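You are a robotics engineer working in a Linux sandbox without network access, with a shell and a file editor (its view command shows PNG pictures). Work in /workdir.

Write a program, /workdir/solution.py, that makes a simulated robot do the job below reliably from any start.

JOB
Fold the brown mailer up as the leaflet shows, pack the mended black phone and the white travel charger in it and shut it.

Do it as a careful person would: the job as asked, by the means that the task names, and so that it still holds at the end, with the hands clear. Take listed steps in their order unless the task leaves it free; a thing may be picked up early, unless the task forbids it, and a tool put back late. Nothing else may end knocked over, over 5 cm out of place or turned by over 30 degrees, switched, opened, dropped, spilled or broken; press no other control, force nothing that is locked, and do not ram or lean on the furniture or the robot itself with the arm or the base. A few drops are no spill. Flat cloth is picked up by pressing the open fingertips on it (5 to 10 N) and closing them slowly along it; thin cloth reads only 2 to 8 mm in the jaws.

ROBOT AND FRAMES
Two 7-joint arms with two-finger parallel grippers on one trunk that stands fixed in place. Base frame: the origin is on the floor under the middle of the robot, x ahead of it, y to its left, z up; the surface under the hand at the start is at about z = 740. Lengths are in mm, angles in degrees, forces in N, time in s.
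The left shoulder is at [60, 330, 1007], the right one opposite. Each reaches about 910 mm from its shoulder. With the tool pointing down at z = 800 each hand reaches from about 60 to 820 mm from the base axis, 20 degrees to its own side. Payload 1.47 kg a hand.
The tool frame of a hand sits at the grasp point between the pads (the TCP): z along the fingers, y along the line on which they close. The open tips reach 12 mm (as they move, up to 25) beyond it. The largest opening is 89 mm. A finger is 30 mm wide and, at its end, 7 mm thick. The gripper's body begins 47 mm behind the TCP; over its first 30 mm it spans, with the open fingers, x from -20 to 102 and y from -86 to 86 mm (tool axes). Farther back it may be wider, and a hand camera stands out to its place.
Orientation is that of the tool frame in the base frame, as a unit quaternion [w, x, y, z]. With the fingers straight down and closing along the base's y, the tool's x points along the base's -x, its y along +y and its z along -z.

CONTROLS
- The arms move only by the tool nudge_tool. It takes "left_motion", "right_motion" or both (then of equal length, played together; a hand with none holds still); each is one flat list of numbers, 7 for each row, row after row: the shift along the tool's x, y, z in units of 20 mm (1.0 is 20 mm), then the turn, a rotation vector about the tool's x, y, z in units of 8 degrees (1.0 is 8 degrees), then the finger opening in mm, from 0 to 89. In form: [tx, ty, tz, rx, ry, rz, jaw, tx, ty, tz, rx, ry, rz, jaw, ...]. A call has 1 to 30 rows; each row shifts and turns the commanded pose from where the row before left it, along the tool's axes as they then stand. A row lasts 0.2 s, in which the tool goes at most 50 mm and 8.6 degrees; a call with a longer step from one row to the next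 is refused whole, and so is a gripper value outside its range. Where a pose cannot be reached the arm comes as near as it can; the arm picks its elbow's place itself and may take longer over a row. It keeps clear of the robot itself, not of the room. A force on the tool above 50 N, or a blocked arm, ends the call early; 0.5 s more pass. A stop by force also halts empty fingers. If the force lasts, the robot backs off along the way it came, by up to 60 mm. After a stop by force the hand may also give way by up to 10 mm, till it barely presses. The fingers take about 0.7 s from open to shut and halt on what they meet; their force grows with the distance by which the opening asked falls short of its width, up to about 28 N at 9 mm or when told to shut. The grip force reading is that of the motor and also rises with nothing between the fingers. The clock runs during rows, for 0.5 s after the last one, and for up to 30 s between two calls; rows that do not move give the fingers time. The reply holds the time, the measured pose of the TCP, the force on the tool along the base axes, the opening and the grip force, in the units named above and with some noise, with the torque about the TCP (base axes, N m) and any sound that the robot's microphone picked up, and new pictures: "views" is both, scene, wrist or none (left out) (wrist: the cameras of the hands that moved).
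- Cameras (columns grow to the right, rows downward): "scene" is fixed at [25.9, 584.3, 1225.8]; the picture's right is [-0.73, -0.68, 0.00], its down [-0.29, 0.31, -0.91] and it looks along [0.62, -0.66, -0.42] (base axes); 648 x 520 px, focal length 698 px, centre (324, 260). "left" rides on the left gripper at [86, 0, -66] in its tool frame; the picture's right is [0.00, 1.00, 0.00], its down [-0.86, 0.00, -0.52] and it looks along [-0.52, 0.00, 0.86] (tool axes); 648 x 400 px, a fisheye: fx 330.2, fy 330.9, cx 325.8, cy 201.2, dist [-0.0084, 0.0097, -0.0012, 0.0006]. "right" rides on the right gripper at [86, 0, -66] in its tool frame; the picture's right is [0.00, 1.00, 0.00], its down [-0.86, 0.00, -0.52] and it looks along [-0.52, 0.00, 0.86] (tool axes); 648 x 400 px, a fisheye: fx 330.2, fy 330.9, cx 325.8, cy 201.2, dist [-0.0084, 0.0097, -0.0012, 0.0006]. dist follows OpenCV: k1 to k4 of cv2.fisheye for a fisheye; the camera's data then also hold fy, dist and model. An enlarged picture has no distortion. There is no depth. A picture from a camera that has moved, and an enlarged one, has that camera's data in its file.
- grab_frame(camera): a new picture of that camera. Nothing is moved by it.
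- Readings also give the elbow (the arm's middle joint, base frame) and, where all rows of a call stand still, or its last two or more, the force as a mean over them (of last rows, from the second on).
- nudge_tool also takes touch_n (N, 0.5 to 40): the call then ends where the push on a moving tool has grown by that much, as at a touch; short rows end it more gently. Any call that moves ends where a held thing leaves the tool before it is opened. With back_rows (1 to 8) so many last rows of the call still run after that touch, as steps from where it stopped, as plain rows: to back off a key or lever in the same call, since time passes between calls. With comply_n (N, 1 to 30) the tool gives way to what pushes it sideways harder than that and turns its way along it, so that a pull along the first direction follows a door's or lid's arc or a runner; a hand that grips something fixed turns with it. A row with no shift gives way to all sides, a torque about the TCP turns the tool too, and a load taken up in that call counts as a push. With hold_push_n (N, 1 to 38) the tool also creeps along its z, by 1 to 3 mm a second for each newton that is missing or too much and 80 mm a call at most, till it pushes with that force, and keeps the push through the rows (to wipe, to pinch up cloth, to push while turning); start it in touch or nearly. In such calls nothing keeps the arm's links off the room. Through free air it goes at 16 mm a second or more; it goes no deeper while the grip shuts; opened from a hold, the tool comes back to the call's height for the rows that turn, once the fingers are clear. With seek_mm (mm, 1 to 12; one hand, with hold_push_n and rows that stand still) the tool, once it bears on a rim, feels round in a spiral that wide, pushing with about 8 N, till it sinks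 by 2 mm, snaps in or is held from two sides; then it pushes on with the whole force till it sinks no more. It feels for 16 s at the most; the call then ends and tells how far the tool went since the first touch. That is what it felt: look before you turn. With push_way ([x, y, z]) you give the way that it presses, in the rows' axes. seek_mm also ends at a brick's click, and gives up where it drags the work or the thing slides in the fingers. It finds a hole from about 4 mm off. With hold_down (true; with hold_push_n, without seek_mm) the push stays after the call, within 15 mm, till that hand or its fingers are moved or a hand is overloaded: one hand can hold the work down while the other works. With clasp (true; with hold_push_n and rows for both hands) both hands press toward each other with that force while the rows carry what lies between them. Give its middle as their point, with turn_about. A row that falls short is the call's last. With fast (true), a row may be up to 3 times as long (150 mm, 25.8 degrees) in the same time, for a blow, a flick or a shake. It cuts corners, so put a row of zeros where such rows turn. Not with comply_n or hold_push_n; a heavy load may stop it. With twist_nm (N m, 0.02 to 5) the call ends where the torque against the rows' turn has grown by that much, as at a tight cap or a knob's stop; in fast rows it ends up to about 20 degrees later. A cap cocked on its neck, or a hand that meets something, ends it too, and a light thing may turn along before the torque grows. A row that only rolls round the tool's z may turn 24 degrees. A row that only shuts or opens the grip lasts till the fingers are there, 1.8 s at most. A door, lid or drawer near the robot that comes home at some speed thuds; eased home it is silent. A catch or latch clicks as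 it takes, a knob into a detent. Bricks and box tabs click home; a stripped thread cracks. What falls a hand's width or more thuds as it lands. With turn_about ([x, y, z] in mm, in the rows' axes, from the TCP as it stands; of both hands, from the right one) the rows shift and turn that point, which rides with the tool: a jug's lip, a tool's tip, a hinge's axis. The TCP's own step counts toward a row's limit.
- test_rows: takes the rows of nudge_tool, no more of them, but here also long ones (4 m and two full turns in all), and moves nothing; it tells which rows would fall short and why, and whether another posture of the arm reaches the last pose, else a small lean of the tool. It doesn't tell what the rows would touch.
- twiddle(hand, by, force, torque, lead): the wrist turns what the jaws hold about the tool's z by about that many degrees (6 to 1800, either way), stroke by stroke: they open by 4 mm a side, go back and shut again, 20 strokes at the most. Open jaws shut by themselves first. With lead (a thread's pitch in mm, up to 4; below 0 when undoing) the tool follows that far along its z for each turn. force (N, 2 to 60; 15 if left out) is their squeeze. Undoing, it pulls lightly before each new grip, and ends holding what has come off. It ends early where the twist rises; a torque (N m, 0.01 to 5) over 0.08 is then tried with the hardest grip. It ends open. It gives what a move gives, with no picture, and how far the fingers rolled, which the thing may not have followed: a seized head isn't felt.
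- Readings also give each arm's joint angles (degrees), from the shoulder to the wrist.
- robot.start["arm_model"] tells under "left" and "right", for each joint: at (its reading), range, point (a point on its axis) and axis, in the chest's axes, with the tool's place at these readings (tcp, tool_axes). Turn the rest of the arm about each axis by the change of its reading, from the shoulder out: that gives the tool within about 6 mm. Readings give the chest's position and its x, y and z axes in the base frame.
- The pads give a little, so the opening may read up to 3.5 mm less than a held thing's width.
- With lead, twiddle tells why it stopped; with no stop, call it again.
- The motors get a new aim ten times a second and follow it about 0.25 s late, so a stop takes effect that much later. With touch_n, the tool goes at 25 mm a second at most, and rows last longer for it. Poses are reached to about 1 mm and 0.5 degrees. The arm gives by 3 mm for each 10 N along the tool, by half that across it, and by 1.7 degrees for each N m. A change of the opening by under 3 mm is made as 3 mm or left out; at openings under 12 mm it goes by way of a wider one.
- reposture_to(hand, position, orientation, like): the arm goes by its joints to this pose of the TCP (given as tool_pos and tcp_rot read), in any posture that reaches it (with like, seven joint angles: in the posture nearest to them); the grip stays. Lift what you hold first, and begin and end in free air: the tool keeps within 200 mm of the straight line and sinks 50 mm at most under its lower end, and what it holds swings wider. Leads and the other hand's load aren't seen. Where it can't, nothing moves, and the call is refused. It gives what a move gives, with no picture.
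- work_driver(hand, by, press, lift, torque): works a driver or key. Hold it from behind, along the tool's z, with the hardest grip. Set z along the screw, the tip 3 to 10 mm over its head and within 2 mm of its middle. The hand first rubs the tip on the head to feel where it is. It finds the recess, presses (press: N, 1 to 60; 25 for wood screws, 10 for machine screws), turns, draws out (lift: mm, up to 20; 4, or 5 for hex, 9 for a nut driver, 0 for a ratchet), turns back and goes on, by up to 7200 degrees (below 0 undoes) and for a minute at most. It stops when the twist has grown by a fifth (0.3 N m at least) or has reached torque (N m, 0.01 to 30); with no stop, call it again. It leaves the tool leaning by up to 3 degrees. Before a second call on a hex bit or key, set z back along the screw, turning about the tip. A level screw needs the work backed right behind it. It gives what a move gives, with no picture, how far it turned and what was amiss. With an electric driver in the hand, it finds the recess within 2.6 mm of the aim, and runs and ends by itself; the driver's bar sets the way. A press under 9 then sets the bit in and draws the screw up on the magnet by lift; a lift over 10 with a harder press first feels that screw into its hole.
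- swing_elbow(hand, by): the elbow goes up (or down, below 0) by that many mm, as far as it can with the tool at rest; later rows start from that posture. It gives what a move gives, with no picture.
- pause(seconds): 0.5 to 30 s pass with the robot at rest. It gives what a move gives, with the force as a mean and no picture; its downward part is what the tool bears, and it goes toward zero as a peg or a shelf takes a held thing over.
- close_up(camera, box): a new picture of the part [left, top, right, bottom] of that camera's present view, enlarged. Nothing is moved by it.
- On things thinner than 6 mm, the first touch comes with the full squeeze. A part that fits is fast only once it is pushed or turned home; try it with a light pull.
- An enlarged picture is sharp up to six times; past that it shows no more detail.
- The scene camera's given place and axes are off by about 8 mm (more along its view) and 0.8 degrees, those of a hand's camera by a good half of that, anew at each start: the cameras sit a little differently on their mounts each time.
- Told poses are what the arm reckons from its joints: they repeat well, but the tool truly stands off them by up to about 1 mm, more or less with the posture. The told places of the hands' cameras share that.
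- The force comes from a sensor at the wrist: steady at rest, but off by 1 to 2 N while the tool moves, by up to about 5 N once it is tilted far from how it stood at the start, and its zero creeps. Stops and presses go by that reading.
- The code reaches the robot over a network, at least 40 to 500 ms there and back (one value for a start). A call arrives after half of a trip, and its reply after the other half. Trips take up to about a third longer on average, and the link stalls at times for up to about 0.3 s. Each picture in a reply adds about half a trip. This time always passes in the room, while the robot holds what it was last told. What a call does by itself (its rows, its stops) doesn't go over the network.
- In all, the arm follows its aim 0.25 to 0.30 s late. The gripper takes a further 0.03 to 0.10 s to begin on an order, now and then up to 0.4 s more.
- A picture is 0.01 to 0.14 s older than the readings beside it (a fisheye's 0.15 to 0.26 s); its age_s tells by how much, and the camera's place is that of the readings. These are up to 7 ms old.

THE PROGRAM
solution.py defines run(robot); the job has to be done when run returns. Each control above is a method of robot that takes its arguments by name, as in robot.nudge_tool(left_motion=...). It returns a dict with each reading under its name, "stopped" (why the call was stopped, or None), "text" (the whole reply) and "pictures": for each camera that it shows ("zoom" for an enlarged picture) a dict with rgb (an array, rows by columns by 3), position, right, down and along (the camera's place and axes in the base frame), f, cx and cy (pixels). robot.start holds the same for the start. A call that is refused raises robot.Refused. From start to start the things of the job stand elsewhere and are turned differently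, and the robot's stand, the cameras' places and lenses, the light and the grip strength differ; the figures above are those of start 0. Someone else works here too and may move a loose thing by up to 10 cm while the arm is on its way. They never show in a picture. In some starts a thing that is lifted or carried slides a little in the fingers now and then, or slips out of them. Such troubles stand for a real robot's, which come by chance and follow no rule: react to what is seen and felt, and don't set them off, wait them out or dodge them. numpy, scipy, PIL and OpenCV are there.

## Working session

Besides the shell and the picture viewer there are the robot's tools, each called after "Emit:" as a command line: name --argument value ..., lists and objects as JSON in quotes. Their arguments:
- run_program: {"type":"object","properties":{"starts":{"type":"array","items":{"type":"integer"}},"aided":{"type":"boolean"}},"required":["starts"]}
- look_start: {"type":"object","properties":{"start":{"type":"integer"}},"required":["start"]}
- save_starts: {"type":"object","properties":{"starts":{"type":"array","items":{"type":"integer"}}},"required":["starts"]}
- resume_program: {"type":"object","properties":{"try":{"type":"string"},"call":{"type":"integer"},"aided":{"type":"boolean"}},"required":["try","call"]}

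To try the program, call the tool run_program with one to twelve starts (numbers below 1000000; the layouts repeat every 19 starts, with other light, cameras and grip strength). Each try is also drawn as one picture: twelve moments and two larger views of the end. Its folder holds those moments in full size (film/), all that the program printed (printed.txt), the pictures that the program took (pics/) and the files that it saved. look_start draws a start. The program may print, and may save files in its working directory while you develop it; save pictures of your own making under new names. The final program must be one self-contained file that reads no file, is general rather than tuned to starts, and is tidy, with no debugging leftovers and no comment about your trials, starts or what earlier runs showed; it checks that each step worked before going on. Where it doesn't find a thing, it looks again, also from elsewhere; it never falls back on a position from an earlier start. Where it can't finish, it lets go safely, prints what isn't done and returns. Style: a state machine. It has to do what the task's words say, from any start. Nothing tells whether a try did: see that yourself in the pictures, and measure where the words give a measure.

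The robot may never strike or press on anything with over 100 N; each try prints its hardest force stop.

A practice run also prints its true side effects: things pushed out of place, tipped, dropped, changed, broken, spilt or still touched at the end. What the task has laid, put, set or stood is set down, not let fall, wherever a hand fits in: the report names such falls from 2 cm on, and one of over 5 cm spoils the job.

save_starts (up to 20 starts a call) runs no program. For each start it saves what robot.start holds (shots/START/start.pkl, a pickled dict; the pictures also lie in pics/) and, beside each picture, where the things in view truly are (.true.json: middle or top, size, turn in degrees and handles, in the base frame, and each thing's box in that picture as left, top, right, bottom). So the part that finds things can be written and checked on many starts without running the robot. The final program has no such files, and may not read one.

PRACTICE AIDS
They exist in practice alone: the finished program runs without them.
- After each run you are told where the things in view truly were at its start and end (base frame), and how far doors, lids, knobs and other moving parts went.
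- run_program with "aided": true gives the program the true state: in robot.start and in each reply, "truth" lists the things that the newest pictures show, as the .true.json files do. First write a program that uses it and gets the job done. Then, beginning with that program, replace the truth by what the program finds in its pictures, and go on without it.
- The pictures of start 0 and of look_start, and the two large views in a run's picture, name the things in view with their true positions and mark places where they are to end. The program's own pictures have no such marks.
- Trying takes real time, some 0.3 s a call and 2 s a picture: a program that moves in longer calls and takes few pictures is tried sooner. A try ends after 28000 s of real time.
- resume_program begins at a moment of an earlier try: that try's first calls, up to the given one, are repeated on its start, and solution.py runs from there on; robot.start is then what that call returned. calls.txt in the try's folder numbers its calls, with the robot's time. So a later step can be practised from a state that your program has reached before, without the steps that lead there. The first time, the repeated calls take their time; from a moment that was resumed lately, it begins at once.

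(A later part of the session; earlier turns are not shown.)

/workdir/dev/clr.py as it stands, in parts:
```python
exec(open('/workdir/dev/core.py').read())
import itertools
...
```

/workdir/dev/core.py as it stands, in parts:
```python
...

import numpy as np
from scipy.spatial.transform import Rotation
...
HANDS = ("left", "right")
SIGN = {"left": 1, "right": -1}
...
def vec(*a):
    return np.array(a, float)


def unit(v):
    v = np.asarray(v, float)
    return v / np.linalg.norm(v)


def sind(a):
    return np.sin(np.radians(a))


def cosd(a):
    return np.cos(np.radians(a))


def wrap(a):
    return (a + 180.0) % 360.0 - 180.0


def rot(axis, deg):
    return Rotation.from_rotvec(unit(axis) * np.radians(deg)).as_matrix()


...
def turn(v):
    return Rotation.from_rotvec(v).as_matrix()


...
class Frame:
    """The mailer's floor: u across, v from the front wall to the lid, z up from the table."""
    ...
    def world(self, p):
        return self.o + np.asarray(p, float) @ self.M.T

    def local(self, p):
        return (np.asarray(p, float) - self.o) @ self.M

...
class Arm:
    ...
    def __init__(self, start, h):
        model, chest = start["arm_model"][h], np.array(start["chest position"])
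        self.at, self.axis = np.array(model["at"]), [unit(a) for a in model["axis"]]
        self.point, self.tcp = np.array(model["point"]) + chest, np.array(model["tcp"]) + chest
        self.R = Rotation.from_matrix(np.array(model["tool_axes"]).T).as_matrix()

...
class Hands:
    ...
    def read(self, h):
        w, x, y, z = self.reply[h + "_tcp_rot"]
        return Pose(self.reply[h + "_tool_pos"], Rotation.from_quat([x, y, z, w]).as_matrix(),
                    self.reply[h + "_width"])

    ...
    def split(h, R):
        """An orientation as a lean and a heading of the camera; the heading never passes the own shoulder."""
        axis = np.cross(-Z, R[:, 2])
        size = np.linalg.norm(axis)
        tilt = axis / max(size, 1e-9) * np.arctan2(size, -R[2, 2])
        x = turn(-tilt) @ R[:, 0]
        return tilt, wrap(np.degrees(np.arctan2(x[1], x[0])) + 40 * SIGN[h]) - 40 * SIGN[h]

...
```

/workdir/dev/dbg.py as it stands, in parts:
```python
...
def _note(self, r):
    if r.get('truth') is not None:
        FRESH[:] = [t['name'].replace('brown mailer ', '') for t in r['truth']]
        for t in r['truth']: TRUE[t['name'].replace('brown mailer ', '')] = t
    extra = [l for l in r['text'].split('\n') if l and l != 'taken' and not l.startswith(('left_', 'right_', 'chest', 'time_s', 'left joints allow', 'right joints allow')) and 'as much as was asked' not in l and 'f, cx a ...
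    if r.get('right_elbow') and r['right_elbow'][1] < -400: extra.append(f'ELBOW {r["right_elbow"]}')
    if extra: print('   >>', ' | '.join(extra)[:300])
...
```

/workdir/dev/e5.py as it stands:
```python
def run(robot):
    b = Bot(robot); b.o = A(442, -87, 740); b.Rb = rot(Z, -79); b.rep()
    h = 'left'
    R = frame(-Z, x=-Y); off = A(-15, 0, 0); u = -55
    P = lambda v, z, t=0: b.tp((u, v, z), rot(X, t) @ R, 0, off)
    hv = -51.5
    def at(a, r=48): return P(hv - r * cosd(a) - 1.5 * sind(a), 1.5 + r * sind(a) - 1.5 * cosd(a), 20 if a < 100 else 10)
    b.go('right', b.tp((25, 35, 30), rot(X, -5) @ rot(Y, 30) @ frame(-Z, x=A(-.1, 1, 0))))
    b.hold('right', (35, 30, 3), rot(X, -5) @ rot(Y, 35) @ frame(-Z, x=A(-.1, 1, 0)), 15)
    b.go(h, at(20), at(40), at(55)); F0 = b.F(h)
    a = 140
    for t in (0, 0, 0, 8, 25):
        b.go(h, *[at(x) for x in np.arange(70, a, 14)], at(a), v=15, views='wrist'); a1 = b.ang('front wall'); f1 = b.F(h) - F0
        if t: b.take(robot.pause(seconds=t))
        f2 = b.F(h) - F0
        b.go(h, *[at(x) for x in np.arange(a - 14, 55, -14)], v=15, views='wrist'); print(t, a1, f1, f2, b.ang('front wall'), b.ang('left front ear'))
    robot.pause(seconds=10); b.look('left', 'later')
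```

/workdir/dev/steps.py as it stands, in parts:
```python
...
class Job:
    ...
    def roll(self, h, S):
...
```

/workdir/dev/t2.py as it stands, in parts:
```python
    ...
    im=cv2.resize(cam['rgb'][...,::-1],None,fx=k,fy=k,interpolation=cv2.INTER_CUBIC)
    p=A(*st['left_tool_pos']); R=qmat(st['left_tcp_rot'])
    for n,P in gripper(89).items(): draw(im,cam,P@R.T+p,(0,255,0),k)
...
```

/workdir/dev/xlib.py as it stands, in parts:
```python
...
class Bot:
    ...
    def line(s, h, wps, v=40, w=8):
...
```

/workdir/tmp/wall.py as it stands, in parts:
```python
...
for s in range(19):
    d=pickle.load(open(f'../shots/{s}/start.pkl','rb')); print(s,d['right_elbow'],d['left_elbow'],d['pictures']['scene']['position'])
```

View /tmp/m1.png

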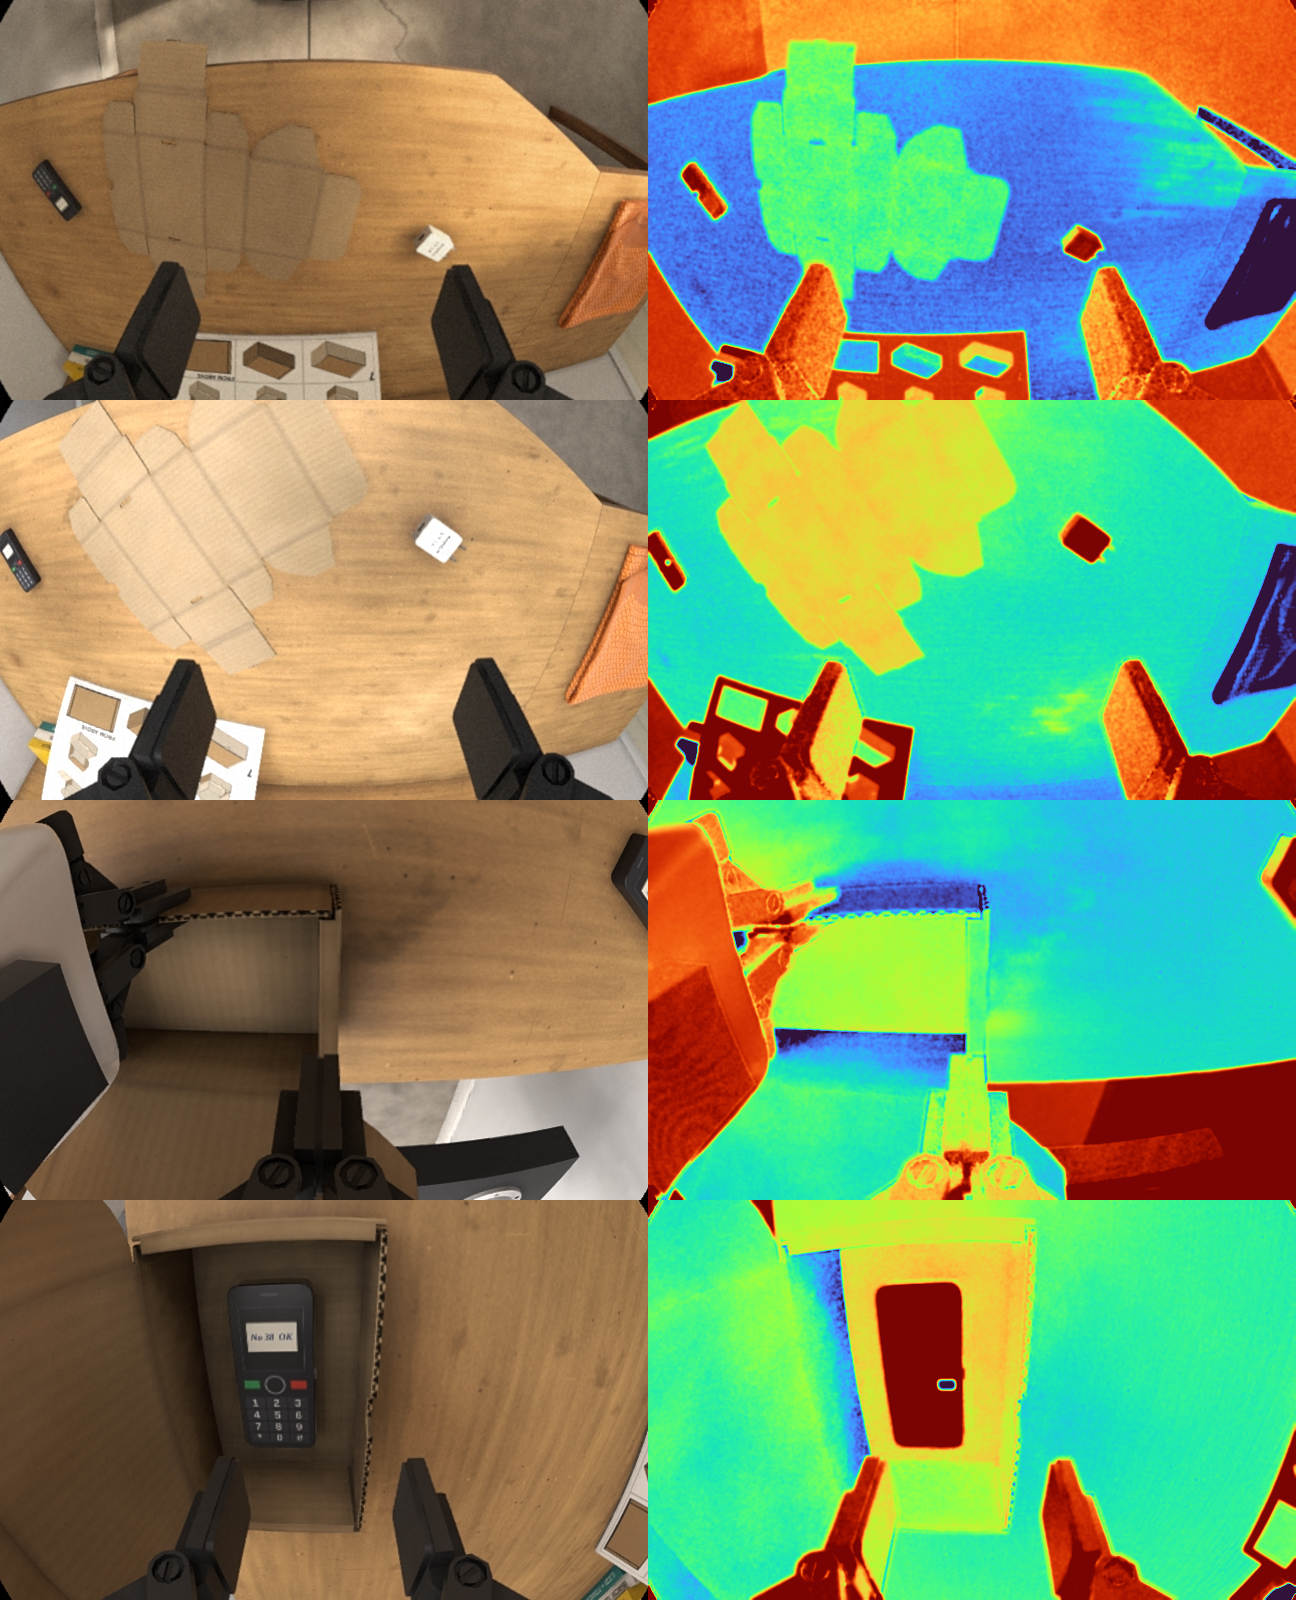

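```bash
cd /workdir; cat > /tmp/lay.py <<'E'
exec(open('/workdir/dev/core.py').read())
import json,glob,cv2,pickle
EDGE={**{s:245 for s in (3,7,8)},**{s:295 for s in (1,12,18)},**{s:345 for s in (0,4,5,6,9,10,11,13,15,16)},**{s:395 for s in (2,14,17)}}
half=[(0,-112.5),(85,-112.5),(107,-109.5),(132,-95),(132,-55),(88,-54),(156,-50),(215,-46),(215,46),(156,50),(88,54),(132,55),(132,95),(107,109.5),(77,115),(100,123),(118,140),(129.5,158),(129.5,188),(77,206),(73,250),(57,268)]
out=np.array(half+[(-u,v) for u,v in half[::-1]])
tiles=[]
for s in range(19):
    T={}
    for f in glob.glob(f'shots/{s}/pics/*.true.json'):
        d=json.load(open(f)); d=d if isinstance(d,list) else d.get('things',d)
        for t in d: T[t['name']]=t
    m=T['brown mailer'];p=T['mended black phone'];c=T['white travel charger']
    st=pickle.load(open(f'shots/{s}/start.pkl','rb'))
    print(s,EDGE[s],m['centre'],wrap(m['yaw']+90),'|',p['centre'],p['yaw'],'|',c['centre'],c['yaw'],[k for k in T if 'mailer' not in k][2:], np.round(st['left_tool_pos']),np.round(st['right_tool_pos']))
    im=np.full((220,380,3),255,np.uint8); k=1/3
    W=lambda P:np.int32(np.c_[(570-P[:,1])*k,(860-P[:,0])*k])
    cv2.polylines(im,[W(np.array([(EDGE[s],-570),(EDGE[s],300),(EDGE[s]+170,470)]))],False,(0,0,0));cv2.polylines(im,[W(np.array([(EDGE[s]+435,-200),(EDGE[s]+435,200)]))],False,(255,0,0))
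    cv2.polylines(im,[W(out@rot(Z,m['yaw'])[:2,:2].T+m['centre'][:2])],True,(0,100,200))
    g=np.clip(480,EDGE[s]+112,EDGE[s]+175)
    cv2.polylines(im,[W(out+(g,-55))],True,(200,200,200))
    for t,(a,b) in((p,(24,55)),(c,(19,33))):
        cv2.fillPoly(im,[W(np.array([(a,b),(-a,b),(-a,-b),(a,-b)])@rot(Z,t['yaw'])[:2,:2].T+t['centre'][:2])],(0,0,0))
    cv2.putText(im,str(s),(5,20),0,.7,(0,0,255),2); cv2.rectangle(im,(0,0),(379,219),(128,128,128)); tiles.append(im)
tiles.append(tiles[0]*0)
cv2.imwrite('/tmp/m1.png',np.vstack([np.hstack(tiles[i:i+4]) for i in range(0,20,4)]))
E
python3 /tmp/lay.py
```

```text
0 345 [436.0, -89.0, 741.0] 12.0 | [642.0, -356.0, 748.0] 71.0 | [559.0, 211.0, 751.0] -123.0 [] [452.  94. 987.] [ 405. -225. 1066.]
1 295 [430.0, -127.0, 741.0] 9.0 | [607.0, -367.0, 748.0] 104.0 | [481.0, 229.0, 751.0] -8.0 [] [ 389.   37. 1082.] [ 496. -399.  987.]
2 395 [613.0, -90.0, 741.0] 35.0 | [655.0, -340.0, 748.0] -171.0 | [640.0, 294.0, 751.0] -97.0 [] [ 440.  144. 1042.] [ 417. -202. 1028.]
3 245 [461.0, 10.0, 741.0] 14.0 | [552.0, -265.0, 748.0] -81.0 | [516.0, 263.0, 751.0] -153.0 [] [ 473.  224. 1003.] [ 376. -110. 1074.]
4 345 [489.0, -5.0, 741.0] 33.0 | [558.0, -297.0, 748.0] 122.0 | [605.0, 311.0, 751.0] -120.0 [] [ 438.  149. 1024.] [ 598. -292.  975.]
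5 345 [556.0, -28.0, 741.0] 23.0 | [555.0, -278.0, 748.0] -129.0 | [595.0, 367.0, 751.0] 70.0 [] [ 353.  604. 1019.] [ 514. -225.  978.]
6 345 [570.0, 65.0, 741.0] -93.0 | [557.0, -279.0, 748.0] 142.0 | [548.0, 339.0, 751.0] 50.0 [] [ 419.  198. 1055.] [ 444. -129. 1046.]
7 245 [373.0, -146.0, 741.0] -10.0 | [484.0, -373.0, 748.0] 116.0 | [534.0, 273.0, 751.0] -101.0 [] [ 390.   34. 1068.] [ 386. -256. 1063.]
8 245 [420.0, -37.0, 741.0] 10.0 | [440.0, -324.0, 748.0] -110.0 | [423.0, 257.0, 751.0] 77.0 [] [ 429.  172. 1006.] [ 392. -246. 1077.]
9 345 [524.0, -167.0, 741.0] 80.0 | [513.0, -404.0, 748.0] -62.0 | [605.0, 227.0, 751.0] -30.0 [] [ 388.   52. 1060.] [ 446. -395. 1064.]
10 345 [529.0, -62.0, 741.0] 56.0 | [605.0, -264.0, 748.0] 126.0 | [539.0, 268.0, 751.0] -99.0 [] [ 424.  186. 1030.] [ 579. -318.  989.]
11 345 [493.0, -6.0, 741.0] 0.0 | [528.0, -349.0, 748.0] -25.0 | [544.0, 284.0, 751.0] 104.0 [] [ 377.  108. 1069.] [ 617. -240.  994.]
12 295 [464.0, 143.0, 741.0] 16.0 | [466.0, -193.0, 748.0] 63.0 | [508.0, 418.0, 751.0] 82.0 [] [ 468.  351. 1005.] [ 460.  -56. 1045.]
13 345 [561.0, 35.0, 741.0] 36.0 | [539.0, -347.0, 748.0] 18.0 | [627.0, 337.0, 751.0] -92.0 [] [ 412.  211. 1083.] [ 445. -127. 1050.]
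14 395 [595.0, 40.0, 741.0] -71.0 | [589.0, -314.0, 748.0] -120.0 | [631.0, 315.0, 751.0] -160.0 [] [ 414.  207. 1047.] [ 440. -144. 1003.]
15 345 [554.0, 80.0, 741.0] -16.0 | [534.0, -312.0, 748.0] 64.0 | [645.0, 345.0, 751.0] -6.0 [] [ 419.  194. 1072.] [ 509. -108. 1004.]
16 345 [462.0, -75.0, 741.0] 26.0 | [589.0, -315.0, 748.0] -24.0 | [571.0, 260.0, 751.0] -179.0 [] [ 451.  103. 1045.] [ 584. -308.  998.]
17 395 [567.0, 75.0, 741.0] -54.0 | [704.0, -238.0, 748.0] 140.0 | [652.0, 436.0, 751.0] 131.0 [] [ 313.  640. 1072.] [ 452.  -98. 1034.]
18 295 [508.0, -93.0, 741.0] 118.0 | [500.0, -398.0, 748.0] 113.0 | [496.0, 260.0, 751.0] -31.0 [] [ 445.  127. 1042.] [ 504. -255. 1010.]
```

View /tmp/m1.png

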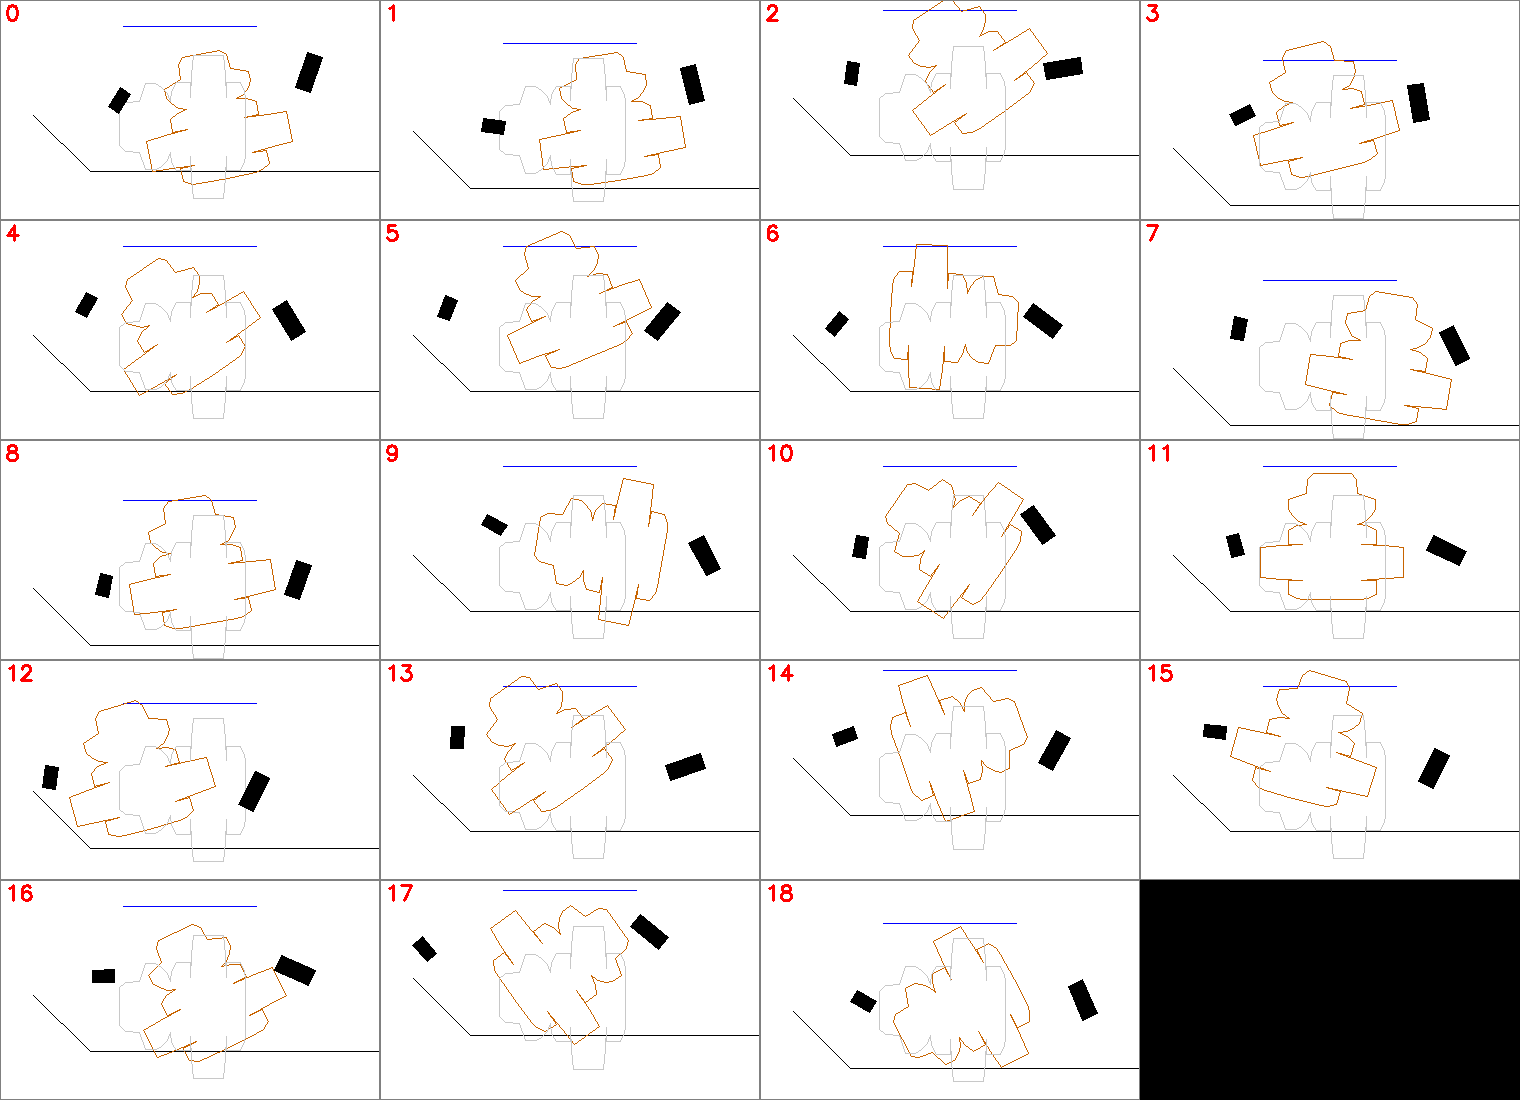

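```bash
mkdir -p /workdir/dev/old && cd /workdir/dev && mv e?.py t?.py old/ && cp steps.py old/steps_v1.py && cp core.py old/core_v1.py && cp aid.py old/aid_v1.py
cat > /tmp/o.py <<'E'
exec(open('/workdir/dev/core.py').read())
import json,glob,cv2,pickle
def project(cam,P):
    d=P-np.array(cam['position']); x=d@np.array(cam['right']); y=d@np.array(cam['down']); z=d@np.array(cam['along'])
    r=np.hypot(x,y)+1e-9; th=np.arctan2(r,z); k=cam['dist']; t=th*(1+k[0]*th**2+k[1]*th**4+k[2]*th**6+k[3]*th**8)
    return np.stack([cam['cx']+cam['f']*t*x/r, cam['cy']+cam['fy']*t*y/r],-1)
xs=np.arange(1100,150,-3.);ys=np.arange(750,-800,-3.)
P=np.stack([*np.meshgrid(xs,ys,indexing='ij'),np.full((len(xs),len(ys)),741.)],-1)
tiles=[]
for s in (2,3,5,8,12,13,14,15,17):
    st=pickle.load(open(f'/workdir/shots/{s}/start.pkl','rb'))
    ims=[]
    for h in HANDS:
        c=st['pictures'][h]; uv=project(c,P).astype(np.float32)
        ims.append(cv2.remap(np.ascontiguousarray(c['rgb'][...,::-1]),uv[...,0],uv[...,1],cv2.INTER_LINEAR))
    im=np.where((ims[0].max(-1)>ims[1].max(-1))[...,None],ims[0],ims[1]).copy()
    for x in range(200,1101,100): cv2.line(im,(0,(1100-x)//3),(12,(1100-x)//3),(0,255,0)); cv2.putText(im,str(x),(14,(1100-x)//3+4),0,.35,(0,255,0))
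    for y in range(-700,701,100): cv2.putText(im,str(y//100),((750-y)//3-5,310),0,.35,(0,255,0))
    cv2.putText(im,str(s),(460,25),0,.7,(0,0,255),2);tiles.append(im)
print(st['pictures']['left'].keys(), st.keys())
cv2.imwrite('/tmp/m1.png',np.vstack([np.hstack(tiles[i:i+3]) for i in range(0,9,3)]))
E
python3 /tmp/o.py
```

```text
dict_keys(['position', 'right', 'down', 'along', 'f', 'cx', 'cy', 'fy', 'dist', 'model', 'age_s', 'rgb']) dict_keys(['stopped', 'text', 'time_s', 'left_tool_pos', 'left_tcp_rot', 'left_force', 'left_torque', 'left_width', 'left_grasp_force', 'left_joint angles', 'left_elbow', 'right_tool_pos', 'right_tcp_rot', 'right_force', 'right_torque', 'right_width', 'right_grasp_force', 'right_joint angles', 'right_elbow', 'chest position', 'chest axes', 'pictures', 'arm_model'])
```

View /tmp/m1.png

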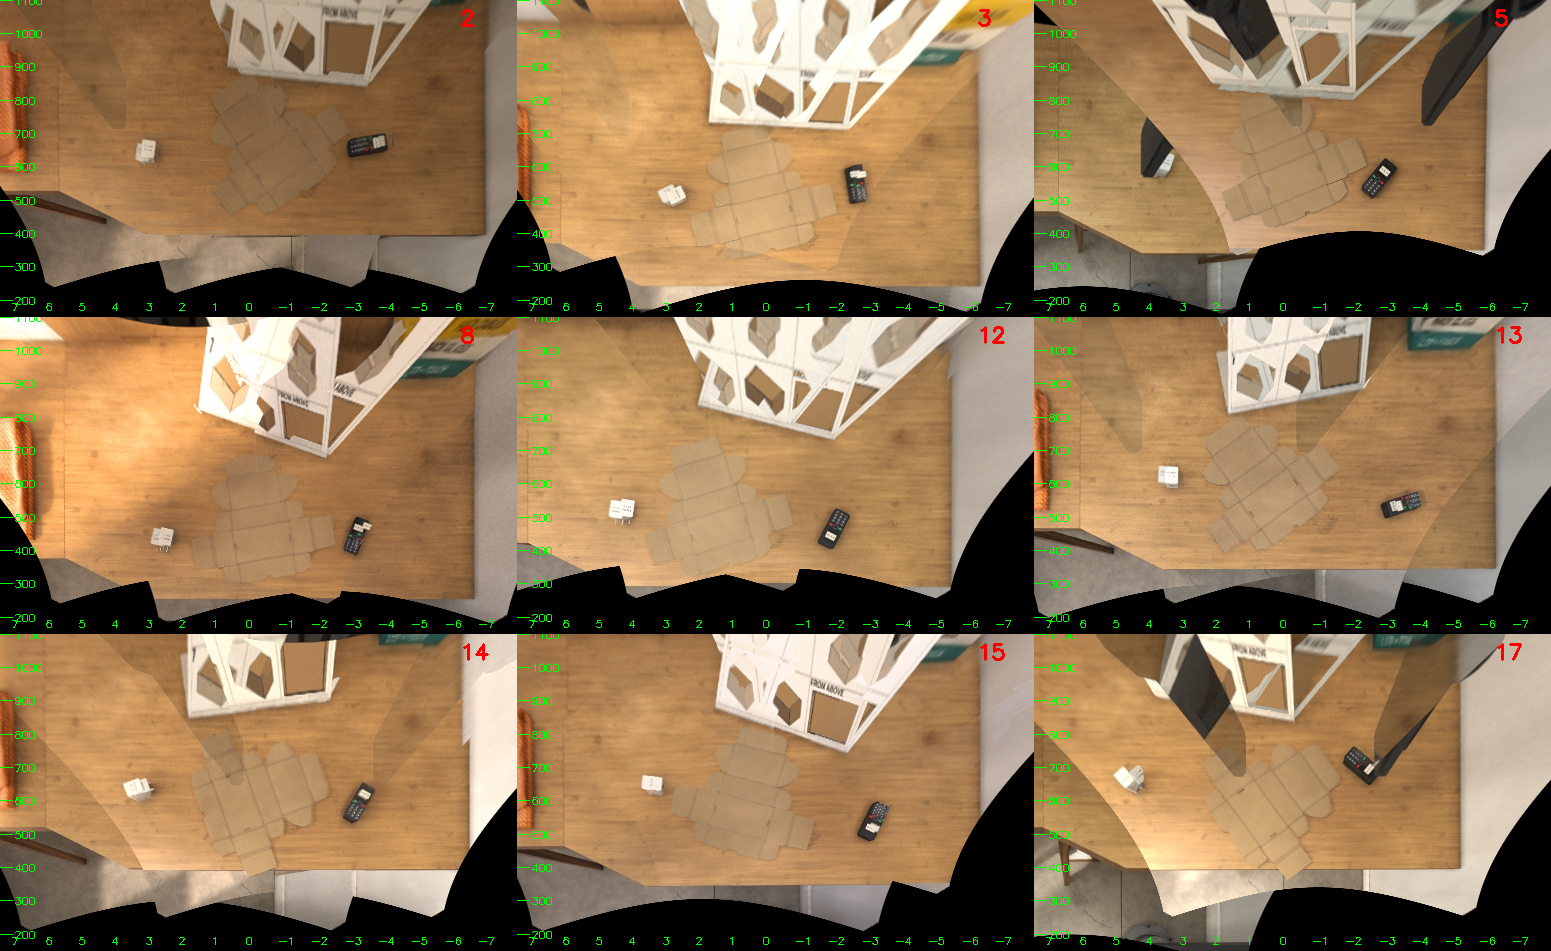

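```bash
cd /workdir/dev; cat > /tmp/st.py <<'E'
exec(open('/tmp/o.py').read().split('xs=np')[0])
np.set_printoptions(precision=2,suppress=True,linewidth=200)
EDGE={**{s:245 for s in (3,7,8)},**{s:295 for s in (1,12,18)},**{s:345 for s in (0,4,5,6,9,10,11,13,15,16)},**{s:395 for s in (2,14,17)}}
for s in range(19):
    T={}
    for f in glob.glob(f'/workdir/shots/{s}/pics/*.true.json'):
        d=json.load(open(f)); d=d if isinstance(d,list) else d.get('things',d)
        for t in d: T[t['name']]=t
    m=T['brown mailer'];p=T['mended black phone'];ch=T['white travel charger']
    st=pickle.load(open(f'/workdir/shots/{s}/start.pkl','rb'))
    B=Frame((*m['centre'][:2],743),m['yaw'])
    g=lambda a,b:np.array([(u,v,0) for u in np.linspace(*a,9) for v in np.linspace(*b,9)])
    for h,t,n in(('left',ch,(14,18)),('right',p,(20,50))):
        c=st['pictures'][h]; f=cv2.GaussianBlur(c['rgb'].astype(np.float32),(0,0),1)+4
        def S(P):
            uv=project(c,P).round().astype(int); ok=(uv>=0).all(1)&(uv[:,0]<648)&(uv[:,1]<400)
            if ok.sum()<5: return '     -     '
            v=f[uv[ok,1],uv[ok,0]]; return f'{np.median(np.log(v[:,2]/v[:,0])):5.2f}/{np.median(v.mean(1)):3.0f}'
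        ring=np.array([(250*cosd(a),42+250*sind(a),-3) for a in range(0,360,5)])
        Tt=Frame((*t['centre'][:2],740+(22 if h=='left' else 16)),t['yaw'])
        fl=np.array([(EDGE[s]-25,y,740) for y in range(-300,300,10)])
        v=f[300:340,150:175].reshape(-1,3)
        print(s,h[0],'card',S(B.world(g((-80,80),(-100,200)))),'wood',S(B.world(ring)),'thing',S(Tt.world(g((-n[0],n[0]),(-n[1],n[1])))),'floor',S(fl),f'finger {np.median(np.log(v[:,2]/v[:,0])):5.2f}/{np.median(v.mean(1)):3.0f}',end='   ' if h=='left' else '\n')
print(ch,p)
E
python3 /tmp/st.py
```

```text
0 l card -0.48/125 wood -0.72/109 thing -0.10/188 floor -0.10/107 finger -0.14/ 33   0 r card -0.46/139 wood -0.68/124 thing -0.06/ 58 floor -0.16/134 finger -0.05/ 41
1 l card -0.41/152 wood -0.65/135 thing -0.04/222 floor -0.15/ 99 finger -0.10/ 35   1 r card -0.42/189 wood -0.65/178 thing -0.01/ 74 floor      -      finger -0.15/ 48
2 l card -0.65/104 wood -0.84/ 96 thing -0.21/193 floor -0.37/113 finger -0.27/ 33   2 r card -0.60/101 wood -0.71/102 thing -0.22/ 46 floor -0.33/120 finger -0.33/ 35
3 l card -0.55/172 wood -0.77/154 thing -0.16/229 floor      -      finger -0.25/ 57   3 r card -0.51/163 wood -0.68/148 thing -0.15/ 89 floor -0.26/209 finger -0.16/ 51
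4 l card -0.47/141 wood -0.70/132 thing -0.04/243 floor -0.16/158 finger -0.65/111   4 r card -0.52/135 wood -0.72/124 thing -0.07/ 73 floor      -      finger -0.21/ 46
5 l card -0.47/119 wood -0.68/128 thing -0.03/204 floor -0.27/ 77 finger -0.07/ 47   5 r card -0.52/140 wood -0.63/130 thing -0.09/ 57 floor      -      finger -0.15/ 49
6 l card -0.45/145 wood -0.65/134 thing -0.04/232 floor -0.17/111 finger -0.17/ 60   6 r card -0.45/172 wood -0.62/164 thing -0.05/ 93 floor -0.16/154 finger -0.06/ 60
7 l card -0.65/144 wood -0.87/129 thing -0.21/214 floor      -      finger -0.49/ 39   7 r card -0.64/137 wood -0.86/124 thing -0.22/ 47 floor -0.34/110 finger -0.36/ 42
8 l card -0.59/138 wood -0.83/122 thing -0.21/161 floor      -      finger -0.30/ 38   8 r card -0.55/132 wood -0.76/119 thing -0.19/ 69 floor -0.26/115 finger -0.79/101
9 l card -0.61/108 wood -0.82/111 thing -0.15/219 floor -0.34/128 finger -0.29/ 45   9 r card -0.63/115 wood -0.80/113 thing -0.18/ 56 floor -0.32/120 finger -0.33/ 40
10 l card -0.58/121 wood -0.76/113 thing -0.13/224 floor -0.29/125 finger -0.22/ 35   10 r card -0.52/118 wood -0.68/105 thing -0.07/ 51 floor      -      finger -0.25/ 36
11 l card -0.43/133 wood -0.64/113 thing -0.02/234 floor -0.15/109 finger -0.07/ 41   11 r card -0.49/123 wood -0.69/112 thing -0.02/ 49 floor      -      finger -0.17/ 39
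12 l card -0.45/163 wood -0.69/145 thing -0.04/250 floor      -      finger -0.14/ 39   12 r card -0.47/164 wood -0.68/150 thing -0.05/ 59 floor      -      finger -0.16/ 40
13 l card -0.47/147 wood -0.65/143 thing -0.06/232 floor -0.17/115 finger -0.18/ 50   13 r card -0.43/130 wood -0.57/125 thing  0.01/ 67 floor -0.13/128 finger -0.03/ 39
14 l card -0.56/134 wood -0.78/124 thing -0.14/221 floor -0.27/140 finger -0.15/ 57   14 r card -0.57/149 wood -0.76/142 thing -0.16/ 68 floor -0.28/133 finger -0.22/ 72
15 l card -0.46/146 wood -0.68/135 thing -0.09/227 floor -0.14/118 finger -0.05/ 50   15 r card -0.52/144 wood -0.70/134 thing -0.09/ 58 floor      -      finger -0.18/ 44
16 l card -0.47/180 wood -0.69/166 thing -0.00/258 floor -0.12/143 finger -0.10/ 51   16 r card -0.63/139 wood -0.83/136 thing -0.21/ 51 floor      -      finger -0.34/ 43
17 l card -0.54/114 wood -0.77/106 thing -0.14/168 floor -0.29/ 83 finger -0.18/ 48   17 r card -0.56/155 wood -0.73/139 thing -0.22/ 65 floor -0.25/185 finger -0.16/ 55
18 l card -0.38/207 wood -0.61/182 thing -0.01/254 floor -0.06/133 finger -0.05/ 47   18 r card -0.40/165 wood -0.63/148 thing -0.02/ 76 floor      -      finger -0.12/ 39
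{'name': 'white travel charger', 'centre': [496.0, 260.0, 751.0], 'size': [38.0, 66.0, 22.0], 'yaw': -31.0, 'tilt': 0, 'foot_top_z': [740.0, 762.0], 'box': [410, 112, 467, 164]} {'name': 'mended black phone', 'centre': [500.0, -398.0, 748.0], 'size': [48.0, 110.0, 16.0], 'yaw': 113.0, 'tilt': 0, 'foot_top_z': [740.0, 756.0], 'box': [-7, 120, 46, 194]}
```

```bash
cd /workdir/dev; cat > sight.py <<'E'


def panels():
    """The blank's panels: parent, a point and the axis of the hinge, and the outline when flat."""
    def rect(u0, u1, v0, v1):
        return [(u0, v0), (u1, v0), (u1, v1), (u0, v1)]

    out = {"base": (None, (0, 0), X, rect(-88.3, 88.3, -51.5, 51.5)),
           "back": ("base", (0, 51.5), X, rect(-85, 85, 51.5, 112.5)),
           "front": ("base", (0, -51.5), -X, rect(-85, 85, -112.5, -51.5)),
           "lid": ("back", (0, 112.5), X, rect(-77, 77, 112.5, 212)),
           "tuck": ("lid", (0, 212), X, [(-73, 212), (73, 212), (73, 250), (57, 268), (-57, 268), (-73, 250)])}
    ear = [(85, 55), (129, 55), (132, 58.5), (132, 95), (107, 109.5), (85, 111)]
    wing = [(77, 115), (100, 123), (118, 140), (129.5, 158), (129.5, 188), (77, 206)]
    for h, s in SIGN.items():
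        for name, parent, u, outline in (
                ("back ear", "back", 85, ear), ("front ear", "front", 85, np.multiply(ear, (1, -1))),
                ("wing", "lid", 77, wing), ("wall", "base", 88.3, rect(88.3, 149.5, -53, 53)),
                ("ridge", h + " wall", 149.5, rect(149.5, 156, -50, 50)),
                ("lining", h + " ridge", 156, [(156, -50), (215, -46), (215, 46), (156, 50)])):
            out[f"{h} {name}"] = (parent, (s * u, 0), -s * Y, np.multiply(outline, (s, 1)))
    return {name: (parent, vec(*at, 1.5), axis, cv2.convexHull(np.float32(outline))[:, 0].astype(float))
            for name, (parent, at, axis, outline) in out.items()}


PANELS = panels()


def within(outline, points):
    """How deep the points lie inside a convex outline; below 0 outside."""
    along = np.roll(outline, -1, 0) - outline
    inward = along[:, ::-1] * (-1, 1) / np.linalg.norm(along, axis=1, keepdims=True)
    return (points[..., :2] @ inward.T - (outline * inward).sum(1)).min(-1)


def border(outline, pitch=5.0):
    """Points along a convex outline, and the outward direction at each."""
    points, normals = [], []
    for a, b in zip(outline, np.roll(outline, -1, 0)):
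        n = int(np.linalg.norm(b - a) / pitch)
        points += [(*(a + (b - a) * (i + 0.5) / n), 0) for i in range(n)]
        normals += [unit((b[1] - a[1], a[0] - b[0], 0))] * n
    return np.array(points), np.array(normals)


def rim(names):
    """The outline that these panels show against the table when they lie flat."""
    points, normals = (np.vstack(a) for a in zip(*(border(PANELS[name][3]) for name in names)))
    bare = np.all([within(p[3], points + k * normals) < -0.5 for p in PANELS.values() for k in (4, 8)], 0)
    return points[bare], normals[bare]


class View:
    """A picture of a hand's camera. `grey` is about 0 on the wood, 0.2 on card and 0.6 on uncoloured things."""

    def __init__(self, picture, hand, R):
        self.data, self.hand, self.R = picture, hand, R
        self.rgb = picture["rgb"].astype(np.float32) + 4
        soft = cv2.GaussianBlur(self.rgb, (0, 0), 0.7)
        self.light = np.log(soft.mean(-1))
        self.grey = np.log(soft[..., 2] / soft[..., 0])
        warm = self.grey < np.percentile(self.grey, 15) + 0.25
        self.grey -= np.percentile(self.grey[warm], 40)
        self.light -= np.median(self.light[warm])

    def place(self, mount):
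        """The camera's position and axes, put right by the mount's shift and turn."""
        axes = np.array([self.data[k] for k in ("right", "down", "along")])
        return self.data["position"] + self.R @ mount[:3], axes @ turn(self.R @ np.radians(mount[3:])).T

    def project(self, points, mount):
        position, axes = self.place(mount)
        x, y, z = np.moveaxis((points - position) @ axes.T, -1, 0)
        c = self.data
        if "dist" in c:
            r = np.hypot(x, y) + 1e-9
            a = np.arctan2(r, z)
            k = a * np.polyval([*c["dist"][::-1], 1], a * a) / r
        else:
            k = 1 / np.maximum(z, 1e-3)
        return np.stack([c["cx"] + c["f"] * k * x, c["cy"] + c.get("fy", c["f"]) * k * y], -1)


def sample(image, uv):
    """The image's values at these pixels; NaN outside it."""
    return ndimage.map_coordinates(image, [uv[..., 1], uv[..., 0]], order=1, cval=np.nan)


class Plan:
    """A grid over the table, seen from above."""

    def __init__(self, low, high, cell):
        self.low, self.cell = np.array(low, float), cell
        self.xy = np.stack(np.meshgrid(*(np.arange(a, b, cell) for a, b in zip(low, high)), indexing="ij"), -1)
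        self.shape = self.xy.shape[:2]

    def at(self, z):
        return np.dstack([self.xy, np.full(self.shape, z)])

    def index(self, points):
        return np.round((np.asarray(points)[..., :2] - self.low) / self.cell).astype(np.int32)

    def distance(self, mask):
        """How far each cell is from the mask."""
        return ndimage.distance_transform_edt(~mask) * self.cell


class Sight:
    """Finds things in views; learns how the cameras sit from the flat blank."""

    def __init__(self, table):
        self.table = table
        self.mount = {h: np.zeros(6) for h in HANDS}

    def pixels(self, view, points):
        return view.project(points, self.mount[view.hand])

    def search_flat(self, views, names, plan, yaws):
        """The pose at which the flat panels' outline best matches steps from wood to card, and how well."""
        slope, seen = np.zeros((2, *plan.shape)), np.zeros(plan.shape)
        for view in views:
            grey = sample(view.grey, self.pixels(view, plan.at(self.table + 2)))
            good = ndimage.binary_erosion(grey < 0.4, iterations=2)
            grey = np.where(grey < 0.4, grey, 0.1)
            for i, order in enumerate(((1, 0), (0, 1))):
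                slope[i] += good * np.clip(ndimage.gaussian_filter(grey, 1.2, order) / 0.05, -1, 1)
            seen += good
        slope = np.float32(ndimage.gaussian_filter(slope / np.sqrt(np.maximum(seen, 1)), (0, 0.8, 0.8)))
        points, normals = rim(names)
        stencil, best = Plan((-280, -280), (280 + plan.cell, 280 + plan.cell), plan.cell), (-1.0, None)
        for yaw in yaws:
            kernel = np.zeros((2, *stencil.shape), np.float32)
            for i in range(2):
                np.add.at(kernel[i], tuple(stencil.index(points @ rot(Z, yaw).T).T), -(normals @ rot(Z, yaw).T)[:, i])
            score = sum(cv2.filter2D(s, -1, k, borderType=cv2.BORDER_CONSTANT) for s, k in zip(slope, kernel))
            top = np.unravel_index(score.argmax(), score.shape)
            if score[top] / len(points) > best[0]:
                best = score[top] / len(points), Frame((*plan.xy[top], self.table), yaw)
        return best

    def flat_edges(self, view, box, names, reach):
        """Where the steps from card to wood are: model points, their pixels, and the direction across per mm."""
        points, normals = rim(names)
        facing = (box.local(view.place(self.mount[view.hand])[0]) - points) * normals
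        points = points + np.where(facing.sum(1) > 0, RIM_NEAR, 3.0)[:, None] * Z
        offsets = np.arange(-reach - 4, reach + 4.1, 0.5)
        strip = (points[:, None, None] + normals[:, None, None] * offsets[:, None, None]
                 + np.cross(Z, normals)[:, None, None] * np.arange(-2, 3)[:, None])
        uv = self.pixels(view, box.world(strip))
        profile = sample(view.grey, uv).mean(2)
        good = profile.max(1) < 0.45
        fall = -ndimage.gaussian_filter1d(profile, 2.5, order=1)[:, 7:-7]
        i = np.clip(np.nan_to_num(fall).argmax(1), 1, fall.shape[1] - 2)
        rows = np.arange(len(i))
        a, b, c = (fall[rows, i + k] for k in (-1, 0, 1))
        good &= (b > 0.008) & (b >= a) & (b >= c)
        across, along = (uv[rows, i + 8, 2] - uv[rows, i + 6, 2]), uv[rows, i + 7, 3] - uv[rows, i + 7, 1]
        found = uv[rows, i + 7, 2] + across * (0.25 * (a - c) / np.minimum(a - 2 * b + c, -1e-9))[:, None]
        normal = along[:, ::-1] * (1, -1)
        normal /= np.linalg.norm(normal, axis=1, keepdims=True)
        return points[good], found[good], normal[good]

    def fit_flat(self, views, box, names, calibrate=False):
        """Refines the pose by the flat panels' outline; returns it with the number of points that agree."""
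        def unpack(x):
            mounts = dict(zip(HANDS, x[3:].reshape(2, 6))) if calibrate else self.mount
            return Frame((x[0], x[1], self.table), x[2]), mounts

        def misfit(x):
            frame, mounts = unpack(x)
            out = [((view.project(frame.world(points), mounts[view.hand]) - found) * normal).sum(1)
                   for view, (points, found, normal) in zip(views, edges)]
            return np.concatenate(out + [x[3:] / np.resize((6, 6, 6, 0.6, 0.6, 0.6), len(x) - 3)])

        x = np.r_[box.o[:2], box.yaw, np.ravel(list(self.mount.values())) if calibrate else []]
        for reach in (12, 8, 4, 3) if calibrate else (8, 4, 3):
            edges = [self.flat_edges(view, box, names, reach) for view in views]
            if sum(len(e[0]) for e in edges) < 20:
                return box, 0
            fit = least_squares(misfit, x, loss="cauchy", f_scale=reach / 4, x_scale="jac", diff_step=None)
            x = fit.x
            box, self.mount = unpack(x)
        self.last = fit.fun, edges
        return box, int((np.abs(fit.fun) < 1.5).sum())
RIM_NEAR = 1.5
E
sed -i 's/^import numpy as np/import cv2\nimport numpy as np\nfrom scipy import ndimage\nfrom scipy.optimize import least_squares/' core.py
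cat > load.py <<'E'
exec(open('/workdir/dev/core.py').read()); exec(open('/workdir/dev/sight.py').read())
import json,glob,pickle,time,sys
np.set_printoptions(precision=2,suppress=True,linewidth=200)
def quatR(q): return Rotation.from_quat([*q[1:],q[0]]).as_matrix()
def shot(s):
    T={}
    for f in glob.glob(f'/workdir/shots/{s}/pics/*.true.json'):
        d=json.load(open(f)); d=d if isinstance(d,list) else d.get('things',d)
        for t in d: T[t['name']]=t
    st=pickle.load(open(f'/workdir/shots/{s}/start.pkl','rb'))
    return [View(st['pictures'][h],h,quatR(st[h+'_tcp_rot'])) for h in HANDS],T
E
cat > /tmp/t.py <<'E'
exec(open('/workdir/dev/load.py').read())
for s in range(19):
    V,T=shot(s); m=T['brown mailer']; S=Sight(740.)
    t=time.time()
    sc,B=S.search_flat(V,list(PANELS),Plan((150,-600),(950,600),4),range(0,360,3))
    t1=time.time()
    B2,n=S.fit_flat(V,B,list(PANELS),True)
    print(s,f'{sc:.2f}',B.o[:2]-m['centre'][:2],wrap(B.yaw-m['yaw']),'|',B2.o[:2]-m['centre'][:2],f"{wrap(B2.yaw-m['yaw']):.1f}",n,f'{np.median(np.abs(S.last[0])):.2f}',S.mount['left'],S.mount['right'],f'{t1-t:.1f} {time.time()-t1:.1f}')
E
python3 /tmp/t.py
```

```text
0 0.85 [ 2. -3.] 0.0 | [-0.43 -1.13] 0.5 443 0.28 [-1.98 -0.56 -1.99 -0.13  0.13  0.12] [ 1.99  0.55 -0.12 -0.12  0.12 -0.31] 0.8 0.2
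1 0.80 [-4.  3.] 0.0 | [0.22 0.37] -0.1 486 0.21 [-0.58 -0.78 -0.78  0.49 -0.8  -0.46] [0.57 0.78 3.19 0.25 0.07 0.26] 0.8 0.2
2 0.97 [ 5. -2.] 1.0 | [ 0.43 -0.59] 0.4 500 0.27 [ 0.34 -1.92  1.8  -0.02  0.55 -0.17] [-0.33  1.92  5.71 -0.4  -0.44  0.19] 0.8 0.2
3 0.98 [-7.  6.] -2.0 | [-0.28  0.86] -0.5 512 0.27 [-1.79 -0.38 -0.69 -0.03 -0.32 -0.15] [ 1.79  0.38  3.79  0.44 -0.93  0.04] 0.8 0.2
4 0.86 [9. 5.] 0.0 | [ 7.52 -0.26] 0.3 393 0.30 [ 0.38 -6.95 -5.95 -0.7   0.07 -0.04] [-0.38  2.91  4.66  0.67 -0.05  0.14] 0.8 0.2
5 0.53 [-2.  4.] 1.0 | [4.04 0.36] -0.4 305 0.21 [-8.84 -3.63  0.38  0.28  0.06 -0.04] [ 2.29  3.63  2.92  0.12 -0.02 -0.19] 0.8 0.2
6 1.00 [-4. -1.] 0.0 | [-0.75 -2.56] -0.3 554 0.27 [ 2.67  3.84 -4.85  0.27 -0.02  0.04] [-2.68 -3.84 -4.25 -0.34 -0.25  0.07] 0.8 0.2
7 0.80 [ 1. -6.] 1.0 | [-1.17 -2.63] -0.4 515 0.23 [ 1.46  2.78  0.37 -0.63  0.01  0.06] [-1.47 -2.77  0.94  0.1   0.23  0.01] 0.8 0.2
8 0.95 [2. 1.] -1.0 | [ 7.53 -1.81] -0.2 532 0.27 [-1.92  2.61 -7.44 -0.09  0.28 -0.06] [  1.9   -7.68 -12.18   0.28  -0.46  -0.05] 0.8 0.2
9 0.92 [-2. -5.] 1.0 | [-3.45 -2.59] -0.6 457 0.24 [ 1.46  2.49 -1.8  -0.14  0.16 -0.14] [-1.46 -2.48  4.22 -0.55 -0.09  0.32] 0.7 0.2
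10 0.72 [-3.  6.] -2.0 | [ 4.29 -0.55] -0.4 395 0.21 [ 0.79 -2.88 -6.28 -0.03  0.01 -0.11] [-0.79  2.88 -4.95  0.05 -0.92  0.42] 0.8 0.2
11 0.95 [1. 2.] 0.0 | [ 1.68 -0.86] -0.4 440 0.26 [ 1.21  0.1   1.    0.13 -0.39  0.01] [-1.21 -0.1   6.56  0.01  0.19  0.06] 0.8 0.2
12 0.96 [2. 5.] -1.0 | [ 1.3 -0.3] 0.1 515 0.28 [ 3.38 -0.28 -1.31 -0.08 -0.19  0.19] [-3.38  0.29  4.78  0.13 -0.14 -0.01] 0.7 0.2
13 1.12 [-3. -3.] 0.0 | [ 2.22 -1.19] 0.2 529 0.21 [-2.24  1.79 -1.63 -0.07 -0.45 -0.02] [ 2.25 -1.78 -2.04  0.15 -0.77 -0.1 ] 0.7 0.2
14 0.90 [-1.  0.] -1.0 | [-1.56 -2.12] 0.2 483 0.25 [ 1.93 -3.77 -7.26 -0.01  0.35 -0.04] [-1.92  3.82  3.07 -0.12 -0.07  0.17] 0.8 0.2
15 1.04 [-4. -4.] 1.0 | [ 3.69 -0.73] 0.4 545 0.21 [-0.1  -1.91 -1.33 -0.28 -0.58  0.08] [ 0.09  1.91 -6.41 -0.05 -0.11 -0.06] 0.8 0.2
16 0.86 [ 4. -1.] 1.0 | [ 2.17 -1.47] 0.4 389 0.26 [-0.05 -2.62 -1.16 -0.09 -0.08  0.15] [ 0.04  2.63 -3.3   0.68 -0.15 -0.1 ] 0.8 0.2
17 1.00 [-1.  9.] 0.0 | [1.2  2.64] 0.1 418 0.20 [ 1.97  1.13 -3.19  0.12  0.18  0.12] [-1.98 -1.14 -4.45  0.46 -0.15  0.08] 0.8 0.2
18 0.89 [-2.  5.] 2.0 | [-5.92  1.99] 0.4 450 0.20 [ 1.89  3.06  1.41  0.6  -0.16  0.43] [-1.89 -3.05  4.61  0.06 -0.13 -0.15] 0.8 0.2
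```

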